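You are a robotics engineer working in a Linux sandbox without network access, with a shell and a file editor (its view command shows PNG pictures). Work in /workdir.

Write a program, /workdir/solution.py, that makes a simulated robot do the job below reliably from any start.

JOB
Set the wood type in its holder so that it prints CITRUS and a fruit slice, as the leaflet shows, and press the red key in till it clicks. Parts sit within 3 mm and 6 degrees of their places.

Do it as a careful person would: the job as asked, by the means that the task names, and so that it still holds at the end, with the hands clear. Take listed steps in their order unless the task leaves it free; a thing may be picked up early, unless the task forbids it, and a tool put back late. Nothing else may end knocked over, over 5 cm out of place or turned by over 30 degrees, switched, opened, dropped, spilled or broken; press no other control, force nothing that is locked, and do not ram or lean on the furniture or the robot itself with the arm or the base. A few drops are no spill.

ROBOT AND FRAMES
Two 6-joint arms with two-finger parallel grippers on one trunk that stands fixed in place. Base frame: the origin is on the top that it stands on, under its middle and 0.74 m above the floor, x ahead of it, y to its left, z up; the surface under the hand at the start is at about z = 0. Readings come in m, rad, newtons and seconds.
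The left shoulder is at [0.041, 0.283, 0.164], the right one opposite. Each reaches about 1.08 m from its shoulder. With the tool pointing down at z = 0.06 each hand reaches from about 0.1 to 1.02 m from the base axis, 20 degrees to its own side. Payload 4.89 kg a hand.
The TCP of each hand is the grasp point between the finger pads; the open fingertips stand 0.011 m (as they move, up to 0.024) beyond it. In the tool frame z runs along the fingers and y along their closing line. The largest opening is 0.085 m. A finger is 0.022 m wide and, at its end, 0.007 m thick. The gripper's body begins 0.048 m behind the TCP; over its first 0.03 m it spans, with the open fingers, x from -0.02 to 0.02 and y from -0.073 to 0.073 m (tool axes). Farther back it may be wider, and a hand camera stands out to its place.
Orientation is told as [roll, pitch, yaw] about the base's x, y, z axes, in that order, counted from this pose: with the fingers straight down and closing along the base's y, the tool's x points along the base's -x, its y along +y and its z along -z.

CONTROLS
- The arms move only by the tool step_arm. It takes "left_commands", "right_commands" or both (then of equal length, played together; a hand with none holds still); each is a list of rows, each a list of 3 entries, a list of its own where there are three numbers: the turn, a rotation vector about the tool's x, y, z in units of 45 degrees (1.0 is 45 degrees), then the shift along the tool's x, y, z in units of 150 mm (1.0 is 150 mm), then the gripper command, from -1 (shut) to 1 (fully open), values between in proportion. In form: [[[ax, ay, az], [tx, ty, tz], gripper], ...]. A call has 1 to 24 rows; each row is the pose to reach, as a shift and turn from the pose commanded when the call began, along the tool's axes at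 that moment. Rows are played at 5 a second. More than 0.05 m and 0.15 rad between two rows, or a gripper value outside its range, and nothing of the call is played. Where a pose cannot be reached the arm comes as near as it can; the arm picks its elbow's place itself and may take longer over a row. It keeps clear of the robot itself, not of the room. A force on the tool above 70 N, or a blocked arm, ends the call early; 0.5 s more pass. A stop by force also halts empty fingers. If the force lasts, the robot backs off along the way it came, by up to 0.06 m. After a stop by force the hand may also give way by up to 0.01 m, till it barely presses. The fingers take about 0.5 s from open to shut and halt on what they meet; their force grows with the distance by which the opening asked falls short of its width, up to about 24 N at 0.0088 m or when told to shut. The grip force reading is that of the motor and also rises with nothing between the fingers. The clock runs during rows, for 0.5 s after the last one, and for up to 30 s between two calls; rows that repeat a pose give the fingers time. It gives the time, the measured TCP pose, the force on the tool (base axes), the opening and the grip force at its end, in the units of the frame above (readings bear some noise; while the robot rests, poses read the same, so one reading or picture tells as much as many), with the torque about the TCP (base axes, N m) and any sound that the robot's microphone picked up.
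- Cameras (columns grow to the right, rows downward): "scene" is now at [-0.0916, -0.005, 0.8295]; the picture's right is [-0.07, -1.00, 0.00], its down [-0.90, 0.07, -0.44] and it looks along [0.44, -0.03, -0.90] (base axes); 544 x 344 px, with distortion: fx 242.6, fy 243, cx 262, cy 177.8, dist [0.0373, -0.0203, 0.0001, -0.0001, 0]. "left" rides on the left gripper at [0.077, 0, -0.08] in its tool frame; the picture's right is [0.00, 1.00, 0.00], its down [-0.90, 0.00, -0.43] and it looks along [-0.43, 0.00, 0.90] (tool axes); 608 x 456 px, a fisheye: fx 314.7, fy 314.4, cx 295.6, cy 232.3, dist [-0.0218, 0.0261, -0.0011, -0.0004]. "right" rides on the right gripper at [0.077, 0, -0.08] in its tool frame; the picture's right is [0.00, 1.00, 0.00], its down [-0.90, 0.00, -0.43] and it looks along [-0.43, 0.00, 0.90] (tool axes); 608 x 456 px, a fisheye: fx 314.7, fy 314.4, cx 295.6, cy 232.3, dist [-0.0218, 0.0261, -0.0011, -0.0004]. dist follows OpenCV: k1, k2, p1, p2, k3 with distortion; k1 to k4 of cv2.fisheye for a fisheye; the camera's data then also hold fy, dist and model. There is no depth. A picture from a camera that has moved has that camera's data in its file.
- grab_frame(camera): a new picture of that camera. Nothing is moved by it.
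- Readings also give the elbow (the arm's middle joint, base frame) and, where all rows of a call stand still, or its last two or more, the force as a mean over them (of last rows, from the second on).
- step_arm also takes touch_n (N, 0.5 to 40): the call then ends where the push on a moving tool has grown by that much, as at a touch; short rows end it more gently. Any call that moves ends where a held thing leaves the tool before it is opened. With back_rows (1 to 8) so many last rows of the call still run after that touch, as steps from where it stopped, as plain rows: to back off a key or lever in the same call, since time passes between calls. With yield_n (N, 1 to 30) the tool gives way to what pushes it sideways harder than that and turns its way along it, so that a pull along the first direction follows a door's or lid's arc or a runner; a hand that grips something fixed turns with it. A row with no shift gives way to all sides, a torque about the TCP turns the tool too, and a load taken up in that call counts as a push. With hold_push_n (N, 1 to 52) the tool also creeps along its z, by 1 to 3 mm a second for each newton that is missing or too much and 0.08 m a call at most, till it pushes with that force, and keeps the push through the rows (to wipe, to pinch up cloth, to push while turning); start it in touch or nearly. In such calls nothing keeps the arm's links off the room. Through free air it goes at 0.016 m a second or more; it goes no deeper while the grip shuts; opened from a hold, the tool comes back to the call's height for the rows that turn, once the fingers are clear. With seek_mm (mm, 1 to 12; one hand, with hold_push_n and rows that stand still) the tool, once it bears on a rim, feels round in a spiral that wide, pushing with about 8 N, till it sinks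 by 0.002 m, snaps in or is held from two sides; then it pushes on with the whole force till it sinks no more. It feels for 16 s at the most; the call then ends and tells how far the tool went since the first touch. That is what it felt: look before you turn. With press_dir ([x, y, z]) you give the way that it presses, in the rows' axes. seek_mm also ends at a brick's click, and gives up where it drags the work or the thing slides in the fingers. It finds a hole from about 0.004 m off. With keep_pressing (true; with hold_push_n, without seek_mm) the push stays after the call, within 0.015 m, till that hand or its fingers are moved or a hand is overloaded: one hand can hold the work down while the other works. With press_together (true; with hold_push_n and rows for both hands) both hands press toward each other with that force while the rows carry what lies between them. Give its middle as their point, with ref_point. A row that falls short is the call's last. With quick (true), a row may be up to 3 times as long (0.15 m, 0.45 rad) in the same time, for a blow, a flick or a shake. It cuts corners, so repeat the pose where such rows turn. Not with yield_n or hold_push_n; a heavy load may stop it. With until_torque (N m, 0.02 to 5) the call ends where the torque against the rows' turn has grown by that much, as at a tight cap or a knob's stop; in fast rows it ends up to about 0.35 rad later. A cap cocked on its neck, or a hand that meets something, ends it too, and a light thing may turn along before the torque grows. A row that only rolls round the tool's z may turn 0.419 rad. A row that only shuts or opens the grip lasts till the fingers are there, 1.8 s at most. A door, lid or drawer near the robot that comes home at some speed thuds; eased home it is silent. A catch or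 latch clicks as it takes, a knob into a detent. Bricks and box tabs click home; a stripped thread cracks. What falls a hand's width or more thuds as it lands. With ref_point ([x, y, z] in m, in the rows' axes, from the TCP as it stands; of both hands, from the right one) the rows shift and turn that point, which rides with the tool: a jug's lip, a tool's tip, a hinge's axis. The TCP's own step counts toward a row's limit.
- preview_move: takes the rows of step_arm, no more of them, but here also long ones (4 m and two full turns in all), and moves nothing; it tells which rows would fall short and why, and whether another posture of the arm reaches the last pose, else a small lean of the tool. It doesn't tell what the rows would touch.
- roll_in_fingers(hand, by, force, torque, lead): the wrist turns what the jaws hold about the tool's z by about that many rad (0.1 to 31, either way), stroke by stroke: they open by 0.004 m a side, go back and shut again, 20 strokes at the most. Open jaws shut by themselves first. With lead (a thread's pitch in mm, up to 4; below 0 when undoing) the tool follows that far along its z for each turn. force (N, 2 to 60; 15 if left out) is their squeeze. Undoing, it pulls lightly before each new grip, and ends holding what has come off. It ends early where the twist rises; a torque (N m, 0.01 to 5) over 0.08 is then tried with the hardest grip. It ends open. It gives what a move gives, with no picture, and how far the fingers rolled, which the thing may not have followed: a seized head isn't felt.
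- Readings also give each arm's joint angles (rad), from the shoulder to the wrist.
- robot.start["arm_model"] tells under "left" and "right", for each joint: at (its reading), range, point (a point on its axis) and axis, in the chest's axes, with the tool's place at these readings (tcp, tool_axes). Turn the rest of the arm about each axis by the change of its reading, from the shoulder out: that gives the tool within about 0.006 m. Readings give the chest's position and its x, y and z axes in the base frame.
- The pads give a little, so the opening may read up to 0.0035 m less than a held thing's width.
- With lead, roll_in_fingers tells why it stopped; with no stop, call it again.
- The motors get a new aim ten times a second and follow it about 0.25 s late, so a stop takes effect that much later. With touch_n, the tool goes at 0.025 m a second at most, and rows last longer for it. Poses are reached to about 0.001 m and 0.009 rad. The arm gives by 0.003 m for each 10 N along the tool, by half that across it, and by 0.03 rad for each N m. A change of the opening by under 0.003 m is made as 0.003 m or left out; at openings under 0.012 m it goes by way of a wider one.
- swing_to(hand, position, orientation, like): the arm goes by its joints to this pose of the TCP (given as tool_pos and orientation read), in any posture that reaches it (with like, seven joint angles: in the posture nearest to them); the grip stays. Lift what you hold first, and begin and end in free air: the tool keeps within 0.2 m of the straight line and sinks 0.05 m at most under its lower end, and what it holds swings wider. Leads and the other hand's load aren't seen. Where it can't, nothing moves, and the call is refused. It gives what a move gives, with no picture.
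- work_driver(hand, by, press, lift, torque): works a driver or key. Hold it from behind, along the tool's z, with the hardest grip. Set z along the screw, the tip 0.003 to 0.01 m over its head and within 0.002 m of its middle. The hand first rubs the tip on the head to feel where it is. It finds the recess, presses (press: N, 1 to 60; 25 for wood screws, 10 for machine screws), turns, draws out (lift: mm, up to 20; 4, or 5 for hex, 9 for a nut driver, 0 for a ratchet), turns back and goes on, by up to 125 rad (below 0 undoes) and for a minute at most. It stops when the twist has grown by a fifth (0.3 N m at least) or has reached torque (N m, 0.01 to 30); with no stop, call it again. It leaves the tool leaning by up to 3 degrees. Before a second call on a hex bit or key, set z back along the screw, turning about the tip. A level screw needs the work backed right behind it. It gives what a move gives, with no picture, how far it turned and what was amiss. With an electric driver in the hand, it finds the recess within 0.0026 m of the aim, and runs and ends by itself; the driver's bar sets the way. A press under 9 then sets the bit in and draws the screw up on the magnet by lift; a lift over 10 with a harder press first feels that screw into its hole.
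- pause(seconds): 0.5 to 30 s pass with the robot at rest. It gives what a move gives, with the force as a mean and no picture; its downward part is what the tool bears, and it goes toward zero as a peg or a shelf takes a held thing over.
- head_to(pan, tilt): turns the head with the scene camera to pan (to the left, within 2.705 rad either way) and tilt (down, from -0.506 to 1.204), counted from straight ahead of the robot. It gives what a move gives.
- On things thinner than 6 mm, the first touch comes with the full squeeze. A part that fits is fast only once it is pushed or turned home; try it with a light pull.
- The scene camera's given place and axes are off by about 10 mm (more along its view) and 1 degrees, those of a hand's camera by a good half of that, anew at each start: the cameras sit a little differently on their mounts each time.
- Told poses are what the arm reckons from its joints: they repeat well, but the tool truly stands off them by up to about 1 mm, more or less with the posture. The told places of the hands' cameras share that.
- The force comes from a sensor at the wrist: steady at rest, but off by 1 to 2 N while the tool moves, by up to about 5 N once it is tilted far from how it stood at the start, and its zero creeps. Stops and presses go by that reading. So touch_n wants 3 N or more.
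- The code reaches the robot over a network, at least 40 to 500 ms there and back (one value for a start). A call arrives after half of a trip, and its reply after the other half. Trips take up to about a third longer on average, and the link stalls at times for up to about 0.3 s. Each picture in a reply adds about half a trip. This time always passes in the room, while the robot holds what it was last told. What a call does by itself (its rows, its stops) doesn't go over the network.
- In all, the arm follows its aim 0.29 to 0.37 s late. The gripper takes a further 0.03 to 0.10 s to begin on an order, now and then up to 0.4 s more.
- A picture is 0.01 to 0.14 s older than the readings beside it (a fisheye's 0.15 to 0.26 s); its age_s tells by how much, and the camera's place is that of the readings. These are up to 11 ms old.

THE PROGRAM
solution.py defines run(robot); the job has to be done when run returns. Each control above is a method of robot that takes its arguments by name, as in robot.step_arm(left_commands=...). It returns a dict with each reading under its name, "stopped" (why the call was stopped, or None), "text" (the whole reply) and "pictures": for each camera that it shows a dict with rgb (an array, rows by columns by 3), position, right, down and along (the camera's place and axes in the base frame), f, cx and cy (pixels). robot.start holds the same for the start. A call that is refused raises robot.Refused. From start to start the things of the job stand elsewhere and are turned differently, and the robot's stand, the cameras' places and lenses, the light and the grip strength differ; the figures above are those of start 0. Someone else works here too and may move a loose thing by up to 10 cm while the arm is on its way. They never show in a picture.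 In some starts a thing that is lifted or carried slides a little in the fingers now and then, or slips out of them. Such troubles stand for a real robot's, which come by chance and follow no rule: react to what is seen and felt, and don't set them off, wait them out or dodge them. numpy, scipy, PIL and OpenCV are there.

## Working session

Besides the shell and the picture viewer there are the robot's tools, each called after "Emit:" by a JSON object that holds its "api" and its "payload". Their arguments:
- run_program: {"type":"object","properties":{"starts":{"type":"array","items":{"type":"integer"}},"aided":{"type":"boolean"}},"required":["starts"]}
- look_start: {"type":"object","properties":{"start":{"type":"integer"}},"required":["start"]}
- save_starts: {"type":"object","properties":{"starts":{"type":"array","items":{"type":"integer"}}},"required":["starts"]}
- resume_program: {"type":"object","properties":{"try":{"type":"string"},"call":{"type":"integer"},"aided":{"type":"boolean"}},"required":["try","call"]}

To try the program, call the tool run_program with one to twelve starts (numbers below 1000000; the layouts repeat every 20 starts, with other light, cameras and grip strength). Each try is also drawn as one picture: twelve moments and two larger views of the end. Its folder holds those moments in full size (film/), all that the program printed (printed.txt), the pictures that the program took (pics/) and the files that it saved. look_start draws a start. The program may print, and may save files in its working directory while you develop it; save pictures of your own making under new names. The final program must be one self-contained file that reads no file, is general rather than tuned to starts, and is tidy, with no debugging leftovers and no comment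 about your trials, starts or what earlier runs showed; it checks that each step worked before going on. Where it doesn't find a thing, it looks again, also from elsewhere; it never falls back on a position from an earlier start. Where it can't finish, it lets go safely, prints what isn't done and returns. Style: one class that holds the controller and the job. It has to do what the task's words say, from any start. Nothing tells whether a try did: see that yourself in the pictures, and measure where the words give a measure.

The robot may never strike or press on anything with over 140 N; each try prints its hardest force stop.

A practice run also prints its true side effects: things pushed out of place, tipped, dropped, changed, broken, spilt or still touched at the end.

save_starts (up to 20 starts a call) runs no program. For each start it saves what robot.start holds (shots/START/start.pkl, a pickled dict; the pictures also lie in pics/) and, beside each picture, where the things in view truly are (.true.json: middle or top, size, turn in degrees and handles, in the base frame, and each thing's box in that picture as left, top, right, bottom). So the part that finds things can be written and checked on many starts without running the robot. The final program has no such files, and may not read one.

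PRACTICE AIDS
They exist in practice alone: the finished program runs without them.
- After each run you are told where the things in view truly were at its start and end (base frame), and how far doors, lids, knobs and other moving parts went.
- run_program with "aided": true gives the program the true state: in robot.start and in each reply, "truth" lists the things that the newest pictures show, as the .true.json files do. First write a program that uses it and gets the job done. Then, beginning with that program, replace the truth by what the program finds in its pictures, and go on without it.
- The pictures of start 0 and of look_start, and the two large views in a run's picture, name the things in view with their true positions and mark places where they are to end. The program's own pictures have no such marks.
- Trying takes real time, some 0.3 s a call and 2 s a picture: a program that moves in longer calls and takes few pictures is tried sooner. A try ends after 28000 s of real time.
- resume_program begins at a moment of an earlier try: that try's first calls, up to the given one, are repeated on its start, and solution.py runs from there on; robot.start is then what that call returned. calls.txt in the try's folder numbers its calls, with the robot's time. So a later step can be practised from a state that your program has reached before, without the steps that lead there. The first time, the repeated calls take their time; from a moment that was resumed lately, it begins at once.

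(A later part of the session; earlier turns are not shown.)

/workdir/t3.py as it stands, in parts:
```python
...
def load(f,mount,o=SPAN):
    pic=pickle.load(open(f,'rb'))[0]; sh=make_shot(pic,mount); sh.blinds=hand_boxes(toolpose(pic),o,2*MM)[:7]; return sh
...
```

Emit:
{"api": "resume_program", "payload": {"try": "010_start0", "call": 238, "aided": true}}

```text
start 0: the program ran to its end; ended at 416 s after 19 calls; force stops 0; side effects: none; picture: runs/012_start0/film.png
truly, at the start (base frame, m): letter c block middle [0.287, 0.096, 0.012], turned 159.0 degrees; letter i block middle [0.42, -0.209, 0.012], turned 40.0 degrees; letter t block middle [0.231, 0.115, 0.012], turned -38.0 degrees; letter r block middle [0.199, -0.053, 0.012], turned -125.0 degrees; letter u block middle [0.362, -0.194, 0.012], turned -86.0 degrees; letter s block middle [0.386, 0.022, 0.012], turned 147.0 degrees; fruit slice block middle [0.436, -0.045, 0.012], turned 94.0 degrees; locking key middle [0.402, -0.346, 0.008], turned 130.0 degrees; leaflet middle [0.59, -0.075, 0.133], turned -84.0 degrees; letter o block middle [0.313, 0.164, 0.012], turned -91.0 degrees; blue whole pan middle [0.398, -0.516, 0.006], turned -79.0 degrees; yellow whole pan middle [0.326, -0.439, 0.006], turned -94.0 degrees; letter e block middle [0.267, -0.33, 0.012], turned -93.0 degrees
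truly, at the end (base frame, m): letter c block middle [0.285, -0.151, 0.033], turned -86.0 degrees; letter i block middle [0.284, -0.134, 0.033], turned 94.0 degrees; letter t block middle [0.283, -0.118, 0.033], turned -86.0 degrees; letter r block middle [0.282, -0.097, 0.033], turned -86.0 degrees; letter u block middle [0.279, -0.074, 0.033], turned -86.0 degrees; letter s block middle [0.278, -0.053, 0.033], turned -86.0 degrees; fruit slice block middle [0.276, -0.029, 0.033], turned 4.0 degrees; locking key middle [0.275, -0.004, 0.031], turned 94.0 degrees; letter o block middle [0.313, 0.164, 0.012], turned -91.0 degrees; letter e block middle [0.267, -0.33, 0.012], turned -93.0 degrees; leaflet middle [0.59, -0.075, 0.133], turned -84.0 degrees; yellow whole pan middle [0.326, -0.439, 0.006], turned -94.0 degrees; pink whole pan middle [0.26, -0.444, 0.006], turned -83.0 degrees; orange whole pan middle [0.33, -0.493, 0.006], turned -94.0 degrees; purple whole pan middle [0.264, -0.498, 0.006], turned -91.0 degrees
```

```bash
cd /workdir; cut -c1-260 runs/012_start0/log.txt; python3 - <<'E'
import pickle,cv2,numpy as np,glob
fs=sorted(glob.glob('runs/012_start0/s*.pkl'))
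ims=[pickle.load(open(f,'rb'))[0]['rgb'][::-1,::-1] for f in fs[:3]]
cv2.imwrite('v/a.png',np.hstack(ims)[...,::-1])
E
```

```text
      #1 t385.7 r n17 [274.5, 0.7, 76.4] [0.0, 0.0, 94.3] o43.9 F[0.3, 0.1, 0.6] T[0.0, 0.06, 0.04]   
      #2 t387.8 r n6 [274.6, 1.0, 57.9] [-0.1, 0.0, 94.2] o43.9 F[0.3, -0.3, 0.3] T[0.04, 0.04, 0.03] {'touch_n': 4}  
      #3 t389.5 r n3 [274.6, 1.1, 58.0] [0.0, 0.0, 94.3] o29.9 F[-0.6, -0.9, 3.5] T[0.03, 0.02, 0.02]   
      #4 t391.3 r n4 [274.6, 1.0, 59.6] [-0.1, 0.0, 94.3] o29.9 F[0.4, -0.3, 0.2] T[0.04, 0.05, 0.02]   
      #5 t393.1 r n4 [274.5, 0.6, 61.4] [-0.1, 0.0, 94.3] o29.9 F[0.3, -0.3, -0.1] T[0.08, 0.05, 0.02]   
      #6 t394.9 r n4 [274.3, 0.7, 63.6] [-0.1, 0.0, 94.3] o29.9 F[0.1, -0.4, -0.1] T[0.07, 0.02, 0.01]   
{'name': 'locking key', 'centre': [0.275, -0.004, 0.037], 'size': [0.016, 0.03, 0.02], 'yaw': 94.0, 'tilt': 180, 'foot_top_z': [0.027, 0.047]}
      #7 t397.4 r n5 [274.7, 0.7, 57.8] [-0.1, 0.0, 94.3] o29.9 F[0.5, 0.0, 0.9] T[0.03, 0.06, 0.04] {'touch_n': 3} stopped in row 5 (right hand): TOUCH 
      #8 t399.1 r n3 [274.7, 0.7, 57.7] [-0.1, 0.0, 94.3] o43.9 F[0.4, -0.3, 0.5] T[0.05, 0.08, 0.04]   
      #9 t401.1 r n5 [274.3, 0.7, 87.7] [-0.1, 0.0, 94.3] o43.9 F[0.3, -0.2, -0.2] T[0.04, 0.05, 0.01]   
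      #10 t405.4 r n17 [439.8, 79.9, 59.9] [0.1, -31.3, 5.7] o85.3 F[2.2, 0.0, 3.9] T[-0.04, 0.57, 0.06]   
< look shot s011 cpu0.0
      #12 t408.5 r n8 [439.6, -30.3, 59.9] [0.1, -31.3, 5.7] o85.3 F[2.4, -0.3, 4.3] T[0.02, 0.61, 0.09]   
< look shot s013 cpu0.0
      #14 t411.5 r n8 [439.6, -170.4, 60.2] [0.1, -31.3, 5.7] o85.3 F[2.3, 0.0, 4.3] T[-0.03, 0.6, 0.07]   
< look shot s015 cpu0.0
      #16 t415.0 r n10 [279.7, -77.7, 119.8] [-0.1, -0.2, 0.0] o85.3 F[0.6, -0.4, 0.8] T[0.07, 0.09, 0.03]   
< look shot s017 cpu0.0
```

View /workdir/v/a.png

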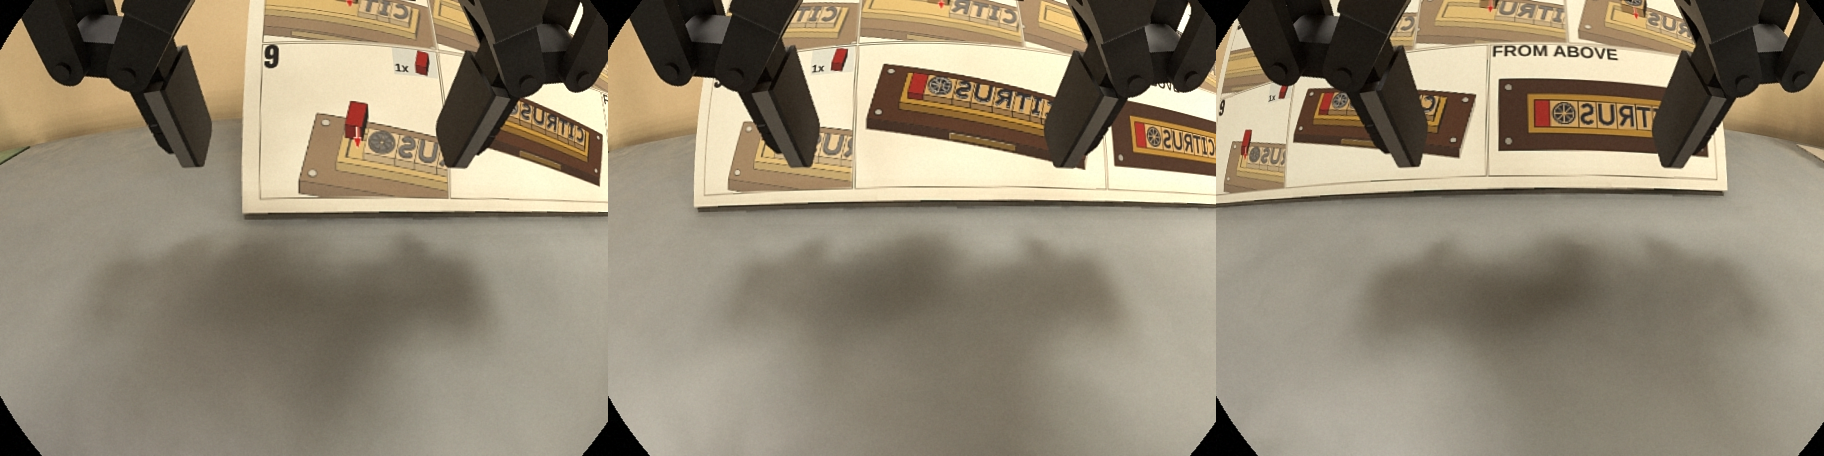

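```bash
cd /workdir && ls && cat mk.sh && cat dev.py && wc -l vis.py ctl.py
```

```text
__pycache__
cal1.py
cam.py
ctl.py
dev.py
hard.txt
lib.py
lib2.py
m1.py
m2.py
m3.py
m4.py
m5.py
m6.py
m7.py
m8.py
m9.py
main.py
mk.sh
old_explore.py
pics
runs
shots
solution.py
start0
t1.py
t2.py
t3.py
t4.py
truth.py
v
vis.py
vis_old.py
cd /workdir; cat vis.py ctl.py > main.py; cat main.py dev.py > solution.py; python3 -m py_compile solution.py


# ================= practice logging only
import pickle, time, traceback, warnings
warnings.simplefilter('ignore')
LOG = open('log.txt', 'w')
def log(*a): print(*a, file=LOG, flush=True)
def r1(v, k=1000, n=1): return np.round(np.array(v) * k, n).tolist()
def desc(x):
    if isinstance(x, Record) and hasattr(x, 'use'):
        return '%s %s pose %s %s open %.0f' % (x.use, desc(x.part), r1(x.pose[:3]), r1(x.pose[3:], 57.3, 0), x.opening * 1000)
    if isinstance(x, Record) and hasattr(x, 'name'):
        return '%s@%s/%s' % (x.name, r1(x.p), r1(Rotation.from_matrix(x.R).as_euler('xyz'), 57.3)) + ''.join(' %s%.2f' % (k[:2], getattr(x, k)) for k in ('score', 'support') if hasattr(x, k))
    if isinstance(x, Record): return 'shot'
    if isinstance(x, np.ndarray): return str(r1(x[:3]) + r1(x[3:], 57.3, 0))
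    if isinstance(x, list): return '[' + '; '.join(map(desc, x)) + ']'
    return str(x)
class Spy:
    def __init__(s, robot): s.r = robot; s.start = robot.start; s.Refused = robot.Refused; s.n = 0; s.pics = 0
    def __getattr__(s, k):
        def call(**kw):
            out = getattr(s.r, k)(**kw); s.n += 1
            if k == 'step_arm':
                h = 'left' if 'left_commands' in kw else 'right'
                opt = {a: b for a, b in kw.items() if 'commands' not in a}
                extra = [l[:200] for l in out['text'].split('\n') if not l.startswith(('left_', 'right_', 'chest', 'head p', 'clock', 'stopped in', 'right joints', 'left joints'))]
                log('      #%d t%.1f %s n%d %s %s o%.1f F%s T%s' % (s.n, out['clock'], h[0], len(kw[h + '_commands']), r1(out[h + '_tool_pos']), r1(out[h + '_orientation'], 57.3), out[h + '_opening'] * 1000, r1(out[h + '_wrist_force'], 1), r1(out[h + '_wrist_torque'], 1, 2)), opt or '', (out['stopped'] or '')[:95].replace('the force on the tool changed by as much as was asked', 'TOUCH').split('; the com')[0], extra or '')
            if k == 'preview_move' and 'every row is in' not in out['text']: log('      preview:', out['text'][:160].replace('\n', ' | '))
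            if k == 'grab_frame': s.pic = out['pictures'][kw['camera']]; s.pics += 1
            return out
        return call
def trace(name, after=None):
    f = getattr(TypeSetter, name)
    def g(self, *a, **k):
        t = time.process_time()
        if not after: log('>', name, *map(desc, a))
        out = f(self, *a, **k)
        log('<', name, desc(out), after(self) if after else '', 'cpu%.1f' % (time.process_time() - t))
        return out
    setattr(TypeSetter, name, g)
def saved(self):
    state = {k: v for k, v in vars(self).items() if k not in ('robot', 'floor')}
    state['reply'] = {k: v for k, v in self.reply.items() if k != 'pictures'}
    pickle.dump((self.robot.pic, state), open('s%03d.pkl' % self.robot.n, 'wb'))
    return 's%03d' % self.robot.n
trace('look', saved)
trace('note', lambda s: '')
trace('find_holder', lambda s: desc(s.holder) + str(r1(s.mounts[s.hand])))
trace('check_hold', lambda s: desc(s.held))
trace('sight_holder', lambda s: desc(s.holder))
trace('line_up', lambda s: 'rel ' + str(r1((s.in_hand().p - s.slot(s.held.name).p) @ s.holder.R, n=2)) + str(r1(Rotation.from_matrix(s.holder.R.T @ s.in_hand().R).as_rotvec(), 57.3)))
trace('plan', lambda s: '')
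for n in ('set_part', 'pick_up', 'put_down', 'insert', 'press_key', 'change_hands'): trace(n)
def run(robot):
    t = time.time(); job = TypeSetter(Spy(robot))
    try: job.work()
    except Exception: log(traceback.format_exc()); print(traceback.format_exc()[-400:])
    if job.holder: print('holder', r1(job.holder.p[:2]), r1(heading(job.holder.R[:, 0]), 57.3), 'real %.0f' % (time.time() - t))
def resumed(robot, path):
    job = TypeSetter.__new__(TypeSetter)
    vars(job).update(pickle.load(open(path, 'rb'))[1])
    job.robot = Spy(robot); job.floor = level_grid((-0.1, -0.65), (0.7, 0.65), 5 * MM, 0)
    return job
  504 vis.py
  523 ctl.py
 1027 total
```

```bash
cd /workdir && cat vis.py
```

```text
"""Sets wood type in its holder so that it prints CITRUS and a fruit slice, and locks it with the key."""
import itertools
from types import SimpleNamespace as Record

import cv2
import numpy as np
from scipy import ndimage
from scipy.spatial.transform import Rotation

MM = 0.001
UP = np.array([0.0, 0.0, 1.0])

# A part's axes: x along the row, y toward the head of its letter, z toward its face.
WIDTH = {'C': 21, 'I': 13, 'T': 20, 'R': 22, 'U': 23, 'S': 19, 'slice': 30, 'key': 16, 'O': 24, 'E': 18}
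ROW = ['C', 'I', 'T', 'R', 'U', 'S', 'slice', 'key']
FOLD = {'I': 2, 'S': 2, 'O': 2, 'key': 2, 'slice': 4}
RELIEF = 3 * MM

# The holder: half length, half width and height of each outline. Its x points to the robot's right.
PLINTH = np.array([120.5, 40.0, 17.0]) * MM
RIM = np.array([90.3, 22.1, 30.7]) * MM
MOUTH = np.array([83.6, 15.5, 30.7]) * MM
BED = 20.8 * MM


def turn(vector):
    return Rotation.from_rotvec(vector).as_matrix()


def wrap(angle):
    return (angle + np.pi) % (2 * np.pi) - np.pi


def unit(v):
    return v / (np.linalg.norm(v, axis=-1, keepdims=True) + 1e-12)


def heading(v):
    return np.arctan2(v[1], v[0])


def blur(image, sigma):
    return cv2.GaussianBlur(image, (0, 0), sigma)


# ---------------------------------------------------------------- shapes

def arc(x, y, rx, ry, start, end):
    t = np.radians(np.linspace(start, end, 40))
    return np.c_[x + rx * np.cos(t), y + ry * np.sin(t)]


STROKES = {
    'C': [arc(0, 0, 6.6, 10, -130, 130)],
    'I': [[(0, -10), (0, 10)], [(-4.7, 10), (4.7, 10)], [(-4.7, -10), (4.7, -10)]],
    'T': [[(0, -12), (0, 10)], [(-8.2, 10), (8.2, 10)]],
    'R': [[(6.6, -12), (6.6, 12)], np.r_[[(6.6, 10)], arc(-1, 5, 5.2, 5, 90, 270), [(6.6, 0)]],
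          [(-0.5, 0), (-6.8, -11)]],
    'U': [np.r_[[(-7, 12)], arc(0, -3, 7, 7, 180, 360), [(7, 12)]]],
    'S': [np.r_[arc(0, 5, 5.6, 5, 155, -90), arc(0, -5, 5.6, 5, 90, 335)[1:]]],
    'O': [arc(0, 0, 8, 10, 0, 200), arc(0, 0, 8, 10, 180, 380)],
    'E': [[(4.8, -12), (4.8, 12)], [(-6.8, 10), (6, 10)], [(-5, 0), (6, 0)], [(-6.8, -10), (6, -10)]],
}


def draw_face(name):
    """The raised, mirrored sign of a block, at ten pixels to the millimetre."""
    face = np.zeros((401, 401), np.uint8)
    if name == 'slice':
        cv2.circle(face, (200, 200), 125, 1, -1)
    for line in STROKES.get(name, []):
        line = np.array(line, float)
        side = 2 * unit(np.gradient(line, axis=0))[:, ::-1] * [1, -1]
        cv2.fillPoly(face, [np.round(np.r_[line + side, (line - side)[::-1]] * 10 + 200).astype(np.int32)], 1)
    return face


def make_shape(name):
    """A part's box, and the outline of its sign as polygons and as points with normals."""
    half = np.array([WIDTH[name], 30, 20]) * MM / 2
    face = draw_face(name)
    loops, points, normals = [], [np.zeros((0, 2))], [np.zeros((0, 2))]
    for loop in cv2.findContours(face, cv2.RETR_LIST, cv2.CHAIN_APPROX_NONE)[0]:
        loops.append((cv2.approxPolyDP(loop, 2, True)[:, 0] - 200) * 0.1 * MM)
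        loop = (loop[:, 0] - 200) * 0.1 * MM
        ahead, behind = unit(np.roll(loop, -10, 0) - loop), unit(loop - np.roll(loop, 10, 0))
        keep = ((ahead * behind).sum(1) > 0.88) & (np.arange(len(loop)) % 10 == 0)
        points.append(loop[keep])
        normals.append(unit(ahead + behind)[keep, ::-1] * [-1, 1])
    corners = np.array(list(itertools.product((-1, 1), repeat=3))) * half
    return Record(half=half, corners=corners, face=face, loops=loops,
                  points=np.concatenate(points), normals=np.concatenate(normals))


SHAPES = {name: make_shape(name) for name in WIDTH}


def on_sign(shape, points):
    cell = np.clip(np.round(points[..., :2] / (0.1 * MM)).astype(int) + 200, 0, 400)
    return shape.face[cell[..., 1], cell[..., 0]] > 0


def body(name, R, p):
    return Record(name=name, R=np.array(R, float), p=np.array(p, float))


def nudged(thing, shift, twist=0 * UP):
    return body(thing.name, turn(twist) @ thing.R, thing.p + shift)


def twins(part):
    """The poses of a part that can't be told from the given one."""
    fold = FOLD.get(part.name, 1)
    turns = [turn(2 * np.pi * k / fold * UP) for k in range(fold)]
    if part.name == 'key':
        turns += [R @ turn([np.pi, 0, 0]) for R in turns]
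    return [body(part.name, part.R @ R, part.p) for R in turns]


def box_of(part, margin=0.0):
    relief = 0 if part.name == 'key' else RELIEF / 2
    return part.R, part.p + relief * part.R[:, 2], SHAPES[part.name].half + relief * UP + margin


def holder_boxes(holder, margin=0.0):
    return [(holder.R, holder.p, size + margin) for size in (PLINTH, RIM)]


def rest_height(name, R):
    """The height of a part's middle over a level surface that it lies on."""
    relief = RELIEF if name != 'key' and R[2, 2] < -0.9 else 0
    return np.abs(R[2]) @ SHAPES[name].half + relief


# ---------------------------------------------------------------- pictures

def make_shot(picture, mount):
    """A hand camera's picture with its geometry, and with colours taken against the table's grey."""
    rgb = picture['rgb'].astype(np.float32)
    pixels = rgb[::4, ::4].reshape(-1, 3)
    pixels = pixels[(pixels.min(1) > 70) & (pixels.max(1) < 240)]
    tint = np.log(pixels[:, ::2] / pixels[:, 1:2])
    mode = np.zeros(2)
    for reach in (0.2, 0.1, 0.05, 0.05):
        near = np.abs(tint - mode).max(1) < reach
        mode = np.median(tint[near], axis=0) if near.any() else mode
    level = np.median(pixels[near, 1]) if near.any() else 150.0
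    red, green, blue = cv2.split(rgb / (level * np.exp([mode[0], 0, mode[1]])).astype(np.float32))
    light, warm = blur((red + green) / 2, 0.6), blur(red - blue, 0.6)
    grey = ((np.abs(warm) < 0.1) & (np.abs(blur(red - green, 1)) < 0.07) & (light > 0.55)).astype(np.float32)
    shine = light - (blur(light * grey, 12) + 0.01) / (blur(grey, 12) + 0.01)
    u, _, vt = np.linalg.svd(np.array([picture['right'], picture['down'], picture['along']], float).T)
    shot = Record(told=(u @ vt, np.array(picture['position'], float)), dist=np.array(picture['dist'], float),
                  f=np.array([picture['f'], picture['fy']]), c=np.array([picture['cx'], picture['cy']]),
                  size=np.array(rgb.shape[1::-1]), rgb=rgb, blinds=[], light=light, warm=warm, lit=light + warm,
                  red=blur(red - green, 0.6), blue=blur(blue, 0.6), wood=warm + np.maximum(shine, 0),
                  table=grey * (np.abs(shine) < 0.15))
    set_mount(shot, mount)
    return shot


def set_mount(shot, mount):
    """Corrects the camera's told pose by a shift and a turn in its own axes."""
    R, p = shot.told
    shot.R, shot.p = R @ turn(mount[3:]), p + R @ mount[:3]


def project(shot, points):
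    q = (points - shot.p) @ shot.R
    r = np.hypot(q[..., 0], q[..., 1]) + 1e-12
    t = np.minimum(np.arctan2(r, q[..., 2]), 1.5)
    stretch = t * np.polyval(np.r_[shot.dist[::-1], 1], t * t) / r
    return q[..., :2] * stretch[..., None] * shot.f + shot.c


def in_frame(shot, pixels, margin=4):
    inside = (pixels > margin).all(-1) & (pixels < shot.size - 1 - margin).all(-1)
    return inside & (np.linalg.norm((pixels - shot.c) / shot.f, axis=-1) < 1.0)


def sample(image, pixels, how=cv2.INTER_LINEAR):
    pixels = pixels.astype(np.float32)
    return cv2.remap(image, pixels[..., 0], pixels[..., 1], how)


def crosses_box(start, ends, R, p, half):
    """Whether the lines from start to ends pass through a box."""
    a, d = (start - p) @ R, (ends - start) @ R
    d = np.where(np.abs(d) < 1e-9, 1e-9, d)
    near, far = (-half - a) / d, (half - a) / d
    enter, leave = np.minimum(near, far).max(-1), np.maximum(near, far).min(-1)
    return (enter < leave) & (enter < 1) & (leave > 0)


def in_sight(shot, points, blinds=()):
    seen = in_frame(shot, project(shot, points))
    for box in [*shot.blinds, *blinds]:
        seen &= ~crosses_box(shot.p, points, *box)
    return seen


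def level_grid(low, high, step, z):
    x, y = np.meshgrid(np.arange(low[0], high[0], step), np.arange(low[1], high[1], step), indexing='ij')
    return np.stack([x, y, np.full_like(x, z)], -1)


# ---------------------------------------------------------------- fitting edges
# An edge is (channel, points, tangents, falls), in the body's axes; the channel drops toward falls.

def part_edges(part, shot):
    shape = SHAPES[part.name]
    eye, half = (shot.p - part.p) @ part.R, shape.half
    radius = MM if part.name == 'key' else 0.5 * MM
    edges = []
    for k, si, sj in itertools.product(range(3), (-1, 1), (-1, 1)):
        a, b, tangent = si * np.eye(3)[(k + 1) % 3], sj * np.eye(3)[(k + 2) % 3], np.eye(3)[k]
        middle = (a + b) * half
        view = unit(eye - middle)
        points = middle - radius * (a + b) + np.arange(1.5 * MM - half[k], half[k] - MM, MM)[:, None] * tangent
        if (view @ a > 0) != (view @ b > 0):
            falls = unit(np.cross(view, tangent))
            falls *= np.sign(falls @ (a + b))
            face = a if view @ a > 0 else b
            channel = 'red' if part.name == 'key' else 'lit' if part.R[2] @ face > 0.9 else 'warm'
            points = points + radius * falls
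        elif min(view @ a, view @ b) > 0.15 and abs(part.R[2] @ (a - b)) > 0.6:
            falls = (b - a) * np.sign(part.R[2] @ (a - b))
            channel, points = 'light', points + radius * unit(a + b)
        else:
            continue
        points = points[~behind_sign(shape, eye, points, unit(falls))]
        edges.append((channel, points, np.tile(tangent, (len(points), 1)), np.tile(falls, (len(points), 1))))
    if shape.loops and unit(eye - half * UP)[2] > 0.3:
        normals = np.c_[shape.normals, np.zeros(len(shape.normals))]
        facing = normals @ eye > 0
        points = np.c_[shape.points, half[2] + np.where(facing, 0, RELIEF)]
        beside = points + 0.8 * MM * normals
        ground = eye + (beside - eye) * ((half[2] - eye[2]) / (beside[:, 2:] - eye[2]))
        keep = (np.abs(ground[:, :2]) < half[:2]).all(1) & ~behind_sign(shape, eye, beside, 0 * UP)
        edges.append(('light', points[keep], np.cross(normals, UP)[keep], -normals[keep]))
    return edges


def behind_sign(shape, eye, points, across):
    """Whether the sight lines to points, or just beside them, meet the raised sign."""
    hit = np.zeros(len(points), bool)
    for z, side in itertools.product(shape.half[2] + np.array([0, 0.5, 1]) * RELIEF, (-0.7 * MM, 0.7 * MM)):
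        aim = points + side * across
        share = (z - eye[2]) / (aim[:, 2:] - eye[2] + 1e-9)
        hit |= on_sign(shape, eye + (aim - eye) * share) & (share[:, 0] > 0) & (aim[:, 2] < shape.half[2] + RELIEF + MM)
    return hit


def holder_edges(holder, shot):
    eye = (shot.p - holder.p) @ holder.R
    edges = []
    for size, k, side in itertools.product((PLINTH, RIM, MOUTH), (0, 1), (-1, 1)):
        out, tangent = side * np.eye(3)[k], np.eye(3)[1 - k]
        points = size * (out + UP) + np.arange(4 * MM - size[1 - k], size[1 - k] - 3 * MM, 3 * MM)[:, None] * tangent
        facing = unit(eye - points) @ out
        if size is MOUTH:
            channel, falls, keep = 'light', -out, facing < -0.1
        elif size is RIM:
            channel, falls, keep = 'light', out, (facing < 0) | (facing > 0.1)
        else:
            channel, falls = 'warm', out
            keep = (facing < 0) & ~crosses_box(eye, points, np.eye(3), np.zeros(3), RIM + 2 * MM)
        edges.append((channel, points[keep], np.tile(tangent, (keep.sum(), 1)), np.tile(falls, (keep.sum(), 1))))
    return edges


def match_edges(shot, thing, edges, reach, blinds):
    """Looks across each edge for the step in the picture. Gives points, pixels, normals and how many were sought."""
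    found, sought = [np.zeros((0, 7))], 0
    steps = np.arange(-reach - 0.75, reach + 0.8, 0.25)
    for channel, points, tangents, falls in edges:
        world = points @ thing.R.T + thing.p
        seen = in_sight(shot, world, blinds)
        if not seen.any():
            continue
        points, world, tangents, falls = points[seen], world[seen], tangents[seen], falls[seen]
        pixels = project(shot, world)
        along = unit(project(shot, world + 1e-4 * tangents @ thing.R.T) - pixels)
        across = along[:, ::-1] * [1, -1]
        across *= np.sign(((project(shot, world + 1e-4 * falls @ thing.R.T) - pixels) * across).sum(1))[:, None]
        lines = pixels[:, None] + steps[:, None] * across[:, None]
        profile = sum(sample(getattr(shot, channel), lines + s * along[:, None], cv2.INTER_CUBIC) for s in (-0.7, 0.7)) / 2
        drop = profile[:, :-4] - profile[:, 4:]
        before, peak, after = drop[:, :-2], drop[:, 1:-1], drop[:, 2:]
        merit = np.where((peak >= before) & (peak > after), peak, 0) * np.exp(-0.5 * (steps[3:-3] / reach) ** 2)
        rows, best = np.arange(len(points)), merit.argmax(1)
        before, peak, after = before[rows, best], peak[rows, best], after[rows, best]
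        offset = steps[3:-3][best] + 0.125 * (before - after) / np.minimum(before - 2 * peak + after, -1e-9)
        found.append(np.c_[points, pixels + offset[:, None] * across, across][merit.max(1) > 0.03])
        sought += len(points)
    found = np.concatenate(found)
    return found[:, :3], found[:, 3:5], found[:, 5:], sought


def align(shots, place, spread, edges_of, reaches, blinds=()):
    """Finds the parameters, expected near zero within spread, for which place puts a body on its edges in the shots.

    Gives the body, the parameters and the share of its edges that were found where they belong."""
    spread = np.array(spread, float)
    x = np.zeros(len(spread))
    for reach in reaches:
        thing = place(x)
        matches = [match_edges(shot, thing, edges_of(thing, shot), reach, blinds) for shot in shots]

        def misses(x):
            thing = place(x)
            return np.concatenate([((project(shot, points @ thing.R.T + thing.p) - pixels) * across).sum(1)
                                   for shot, (points, pixels, across, _) in zip(shots, matches)])

        for _ in range(4):
            miss = misses(x)
            slopes = np.array([(misses(x + 1e-3 * step) - miss) / 1e-3 for step in np.diag(spread)])
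            weighted = slopes / (1 + (miss / (0.3 + 0.15 * reach)) ** 2)
            x = x - spread * np.linalg.solve(weighted @ slopes.T + 4 * np.eye(len(x)), weighted @ miss + 4 * x / spread)
    support = (np.abs(misses(x)) < 0.8).sum() / max(20, sum(match[3] for match in matches))
    return place(x), x, support


def fit_standing(shots, thing, reaches=(3, 2, 1.5), blinds=(), spread=(3 * MM, 3 * MM, 0.1)):
    """Refines the place and heading of a thing that keeps its height."""
    edges_of = holder_edges if thing.name == 'holder' else part_edges
    thing, _, support = align(shots, lambda x: nudged(thing, [x[0], x[1], 0], x[2] * UP), spread, edges_of, reaches, blinds)
    thing.support = support
    return thing


# ---------------------------------------------------------------- the holder

def spot_holder(shot):
    """The holder, with its name plate toward the robot, if the picture shows the whole of it."""
    step, half = 3 * MM, 48
    grid = level_grid((-0.05, -0.5), (0.62, 0.5), step, 0.024)
    pixels = project(shot, grid)
    brown = np.clip(sample(shot.warm, pixels) / 0.15, 0, 1)
    brass = np.clip(sample(shot.light + shot.warm / 2, pixels) - 0.8, 0, 0.7)
    cells = level_grid((-half * step,) * 2, ((half + 0.5) * step,) * 2, step, 0)
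    best = (0, None)
    for yaw in np.radians(np.arange(-177, 0, 3)):
        local = np.abs(cells @ turn(yaw * UP))[..., :2]
        outer, inner = [(local < size[:2]).all(-1).astype(np.float32) for size in (PLINTH, RIM)]
        ring = (local < PLINTH[:2] + 0.02).all(-1) - outer

        def contrast(image, plus, minus):
            return cv2.filter2D(image, -1, plus / plus.sum() - minus / minus.sum(), borderType=cv2.BORDER_CONSTANT)

        score = contrast(brown, outer - inner, ring) + contrast(brass, inner, outer - inner)
        if score.max() > best[0]:
            best = (score.max(), body('holder', turn(yaw * UP), grid.reshape(-1, 3)[score.argmax()] * [1, 1, 0]))
    if best[0] < 0.8:
        return None
    guesses = [nudged(best[1], shift * MM * best[1].R[:, 0]) for shift in (0, -10, 10, -20, 20)]
    fits = [align([shot], lambda x: nudged(guess, x[:3], x[3] * UP), [5 * MM, 5 * MM, 8 * MM, 0.05], holder_edges,
                  (6, 4, 2, 2)) for guess in guesses]
    holder, _, support = max(fits, key=lambda fit: fit[2])
    ends = np.array(list(itertools.product((-1, 1), (-1, 1), (1,)))) * PLINTH @ holder.R.T + holder.p
    holder.support = support
    return holder if support > 0.85 and in_frame(shot, project(shot, ends)).all() else None


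def calibrate(shots, holder):
    """The camera's mounting and the holder's place, from pictures of the holder taken with different turns."""
    mount = np.zeros(6)
    for count in range(1, len(shots) + 1):
        for reaches in ((9, 6, 4), (3, 2, 1.5)):
            def place(x):
                for shot in shots:
                    set_mount(shot, mount + x[3:])
                return nudged(holder, [x[0], x[1], 0], x[2] * UP)

            holder, x, support = align(shots[:count], place, [5 * MM] * 2 + [0.03] + [5 * MM] * 3 + [0.01] * 3,
                                       holder_edges, reaches)
            mount = mount + x[3:]
    holder.support = support
    return mount, holder


# ---------------------------------------------------------------- recognising parts

def portrait(shot, centre, reach):
    """The pixels of a square patch, a millimetre to the cell, that faces the camera at centre."""
    along = unit(centre - shot.p)
    right = unit(np.cross(shot.R[:, 1], along))
    frame = np.c_[right, np.cross(along, right), along]
    steps = (np.arange(2 * reach) + 0.5 - reach) * MM
    points = centre + steps[None, :, None] * frame[:, 0] + steps[:, None, None] * frame[:, 1]
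    return frame, points, project(shot, points)


def render(part, eye, frame, centre, reach):
    """A part as portrait shows it: 1 for bare wood or the key's red, 0 for the sign and the background."""
    shape = SHAPES[part.name]
    A, b = part.R.T @ frame, (part.p - eye) @ frame
    scale = 3 * np.linalg.norm(centre - eye) / MM

    def flat(points):
        q = points @ A + b
        return np.round((q[:, :2] / q[:, 2:] * scale + 3 * reach - 0.5) * 8).astype(np.int32)

    canvas = np.zeros((6 * reach, 6 * reach), np.uint8)
    cv2.fillConvexPoly(canvas, cv2.convexHull(flat(shape.corners)), 255, shift=3)
    if shape.loops and (eye - part.p) @ part.R[:, 2] > shape.half[2]:
        for z in shape.half[2] + np.array([0, 0.5, 1]) * RELIEF:
            cv2.fillPoly(canvas, [flat(np.c_[loop, np.full(len(loop), z)]) for loop in shape.loops], 0, shift=3)
    return cv2.resize(canvas, (2 * reach, 2 * reach), interpolation=cv2.INTER_AREA).astype(np.float32) / 255


def likeness(shot, blinds, centre, poses, slack):
    """For each pose, how well it matches the picture near centre, and the shift that it needs."""
    reach = 24
    frame, points, pixels = portrait(shot, centre, reach + slack)
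    patch = np.clip(sample(shot.red if poses[0].name == 'key' else shot.wood, pixels), -0.1, 0.45)
    seen = in_sight(shot, shot.p + 1.5 * (points - shot.p), blinds).astype(np.float32)
    smear = max(0.8, np.linalg.norm(centre - shot.p) / shot.f[0] / MM)
    models = np.array([blur(render(pose, shot.p, frame, centre, reach), smear).ravel() for pose in poses])
    values, weights = [np.lib.stride_tricks.sliding_window_view(image, (2 * reach,) * 2).reshape(-1, 4 * reach ** 2)
                       for image in (patch, seen)]
    count = weights.sum(1) + 1
    values = (values - ((values * weights).sum(1) / count)[:, None]) * weights
    covered = models @ weights.T
    spread = (models ** 2 @ weights.T - covered ** 2 / count) * (values ** 2).sum(1)
    scores = models @ values.T / np.sqrt(spread + 1) * (covered > 0.65 * models.sum(1)[:, None])
    row, column = np.divmod(scores.argmax(1), 2 * slack + 1)
    return scores.max(1), np.c_[column - slack, row - slack] * MM @ frame[:, :2].T


def seeds(shot, blinds, reach):
    """Places on the table where the picture shows a patch of about a part's size, and whether that is red."""
    grid = level_grid(shot.p[:2] - reach, shot.p[:2] + reach, 2 * MM, 0.016)
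    pixels = project(shot, grid)
    mask = (sample(shot.wood, pixels) > 0.2) & in_sight(shot, grid, blinds)
    mask = cv2.morphologyEx(mask.astype(np.uint8), cv2.MORPH_CLOSE, cv2.getStructuringElement(cv2.MORPH_ELLIPSE, (7, 7)))
    mask = ndimage.binary_fill_holes(mask).astype(np.float32)
    blob = blur(mask, 5) - blur(mask, 11)
    peaks = (blob == ndimage.maximum_filter(blob, 11)) & (blob > 0.12)
    peaks &= np.linalg.norm(grid[..., :2] - shot.p[:2], axis=-1) < reach
    peaks &= ndimage.distance_transform_edt(in_sight(shot, grid)) > 11
    red, warm = blur(sample(shot.red, pixels), 2), blur(sample(shot.warm, pixels), 2)
    return list(zip(grid[peaks], (red > np.maximum(0.2, 0.65 * warm))[peaks]))


def resting_poses(name, centre, lying):
    """The ways a part can stand at centre: face up, or else on each of its other sides."""
    if name == 'key':
        tips = [(0, 0, 0), (0, 1, 0)] + ([(1, 0, 0)] if lying else [])
    else:
        tips = [(0, 0, 0)] + ([(0, 1, 0), (0, -1, 0), (1, 0, 0), (-1, 0, 0), (0, 2, 0)] if lying else [])
    for tip in tips:
        R = turn(np.array(tip) * np.pi / 2)
        fold = FOLD.get(name, 1) if name == 'key' or not any(tip) else 1
        for yaw in np.radians(np.arange(0, 360 / fold, 10)):
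            yield body(name, turn(yaw * UP) @ R, [centre[0], centre[1], rest_height(name, R)])


def recognise(shot, blinds, centre, names, lying=False):
    """The parts among names that best explain the picture near centre, each with a score of up to 1."""
    poses = [pose for name in names for pose in resting_poses(name, centre, lying)]
    scores, shifts = likeness(shot, blinds, centre, poses, 7)
    guesses, fits = [], []
    for k in np.argsort(-scores)[:30]:
        guess = poses[k]
        if len(fits) == 4 or scores[k] < max(0.6, scores.max() - 0.1):
            break
        if any(other.name == guess.name and np.trace(other.R.T @ guess.R) > 2.8 for other in guesses):
            continue
        guesses.append(guess)
        ray = guess.p + shifts[k] - shot.p
        fit = fit_standing([shot], body(guess.name, guess.R, shot.p + ray * (guess.p[2] - shot.p[2]) / ray[2]), blinds=blinds)
        fit.score = likeness(shot, blinds, fit.p, [fit], 0)[0][0]
        fits.append(fit)
    fits.sort(key=lambda fit: -fit.score - 0.2 * fit.support)
    return fits


# ---------------------------------------------------------------- the hand
# A pose is [x, y, z, roll, pitch, yaw] of the TCP.

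SIDE = {'right': -1, 'left': 1}
DOWN = np.diag([-1.0, 1.0, -1.0])
SPAN = 0.0853


def axes(pose):
    return Rotation.from_euler('xyz', pose[3:]).as_matrix() @ DOWN


def fingertip(opening):
    """How far the fingertips stand beyond the TCP."""
    return np.interp(opening / MM, [0, 30, 43, 64, 85], [24.1, 23.6, 22.2, 18.1, 11]) * MM


def hand_boxes(pose, opening, margin=0.0):
    """Boxes round the pads, their backs, the links, the knuckles, the palm, the wrist and the camera."""
    tip, gap = fingertip(opening) / MM, opening / 2 / MM
    boxes = [((0, side * (gap + out), tip - back), half) for out, back, half in
             ((3.5, 19, (11, 3.5, 19)), (10, 26, (8, 3.5, 19)), (16, 62, (19, 17, 19))) for side in (-1, 1)]
    boxes += [((0, 0, -75), (20, 72, 25)), ((-7, 0, -140), (46, 39, 55)), ((0, 0, -250), (55, 55, 55)),
              ((75, 0, -96), (26, 16, 22))]
    R = axes(pose)
    return [(R, pose[:3] + R @ middle * MM, np.array(half) * MM + margin) for middle, half in boxes]
```

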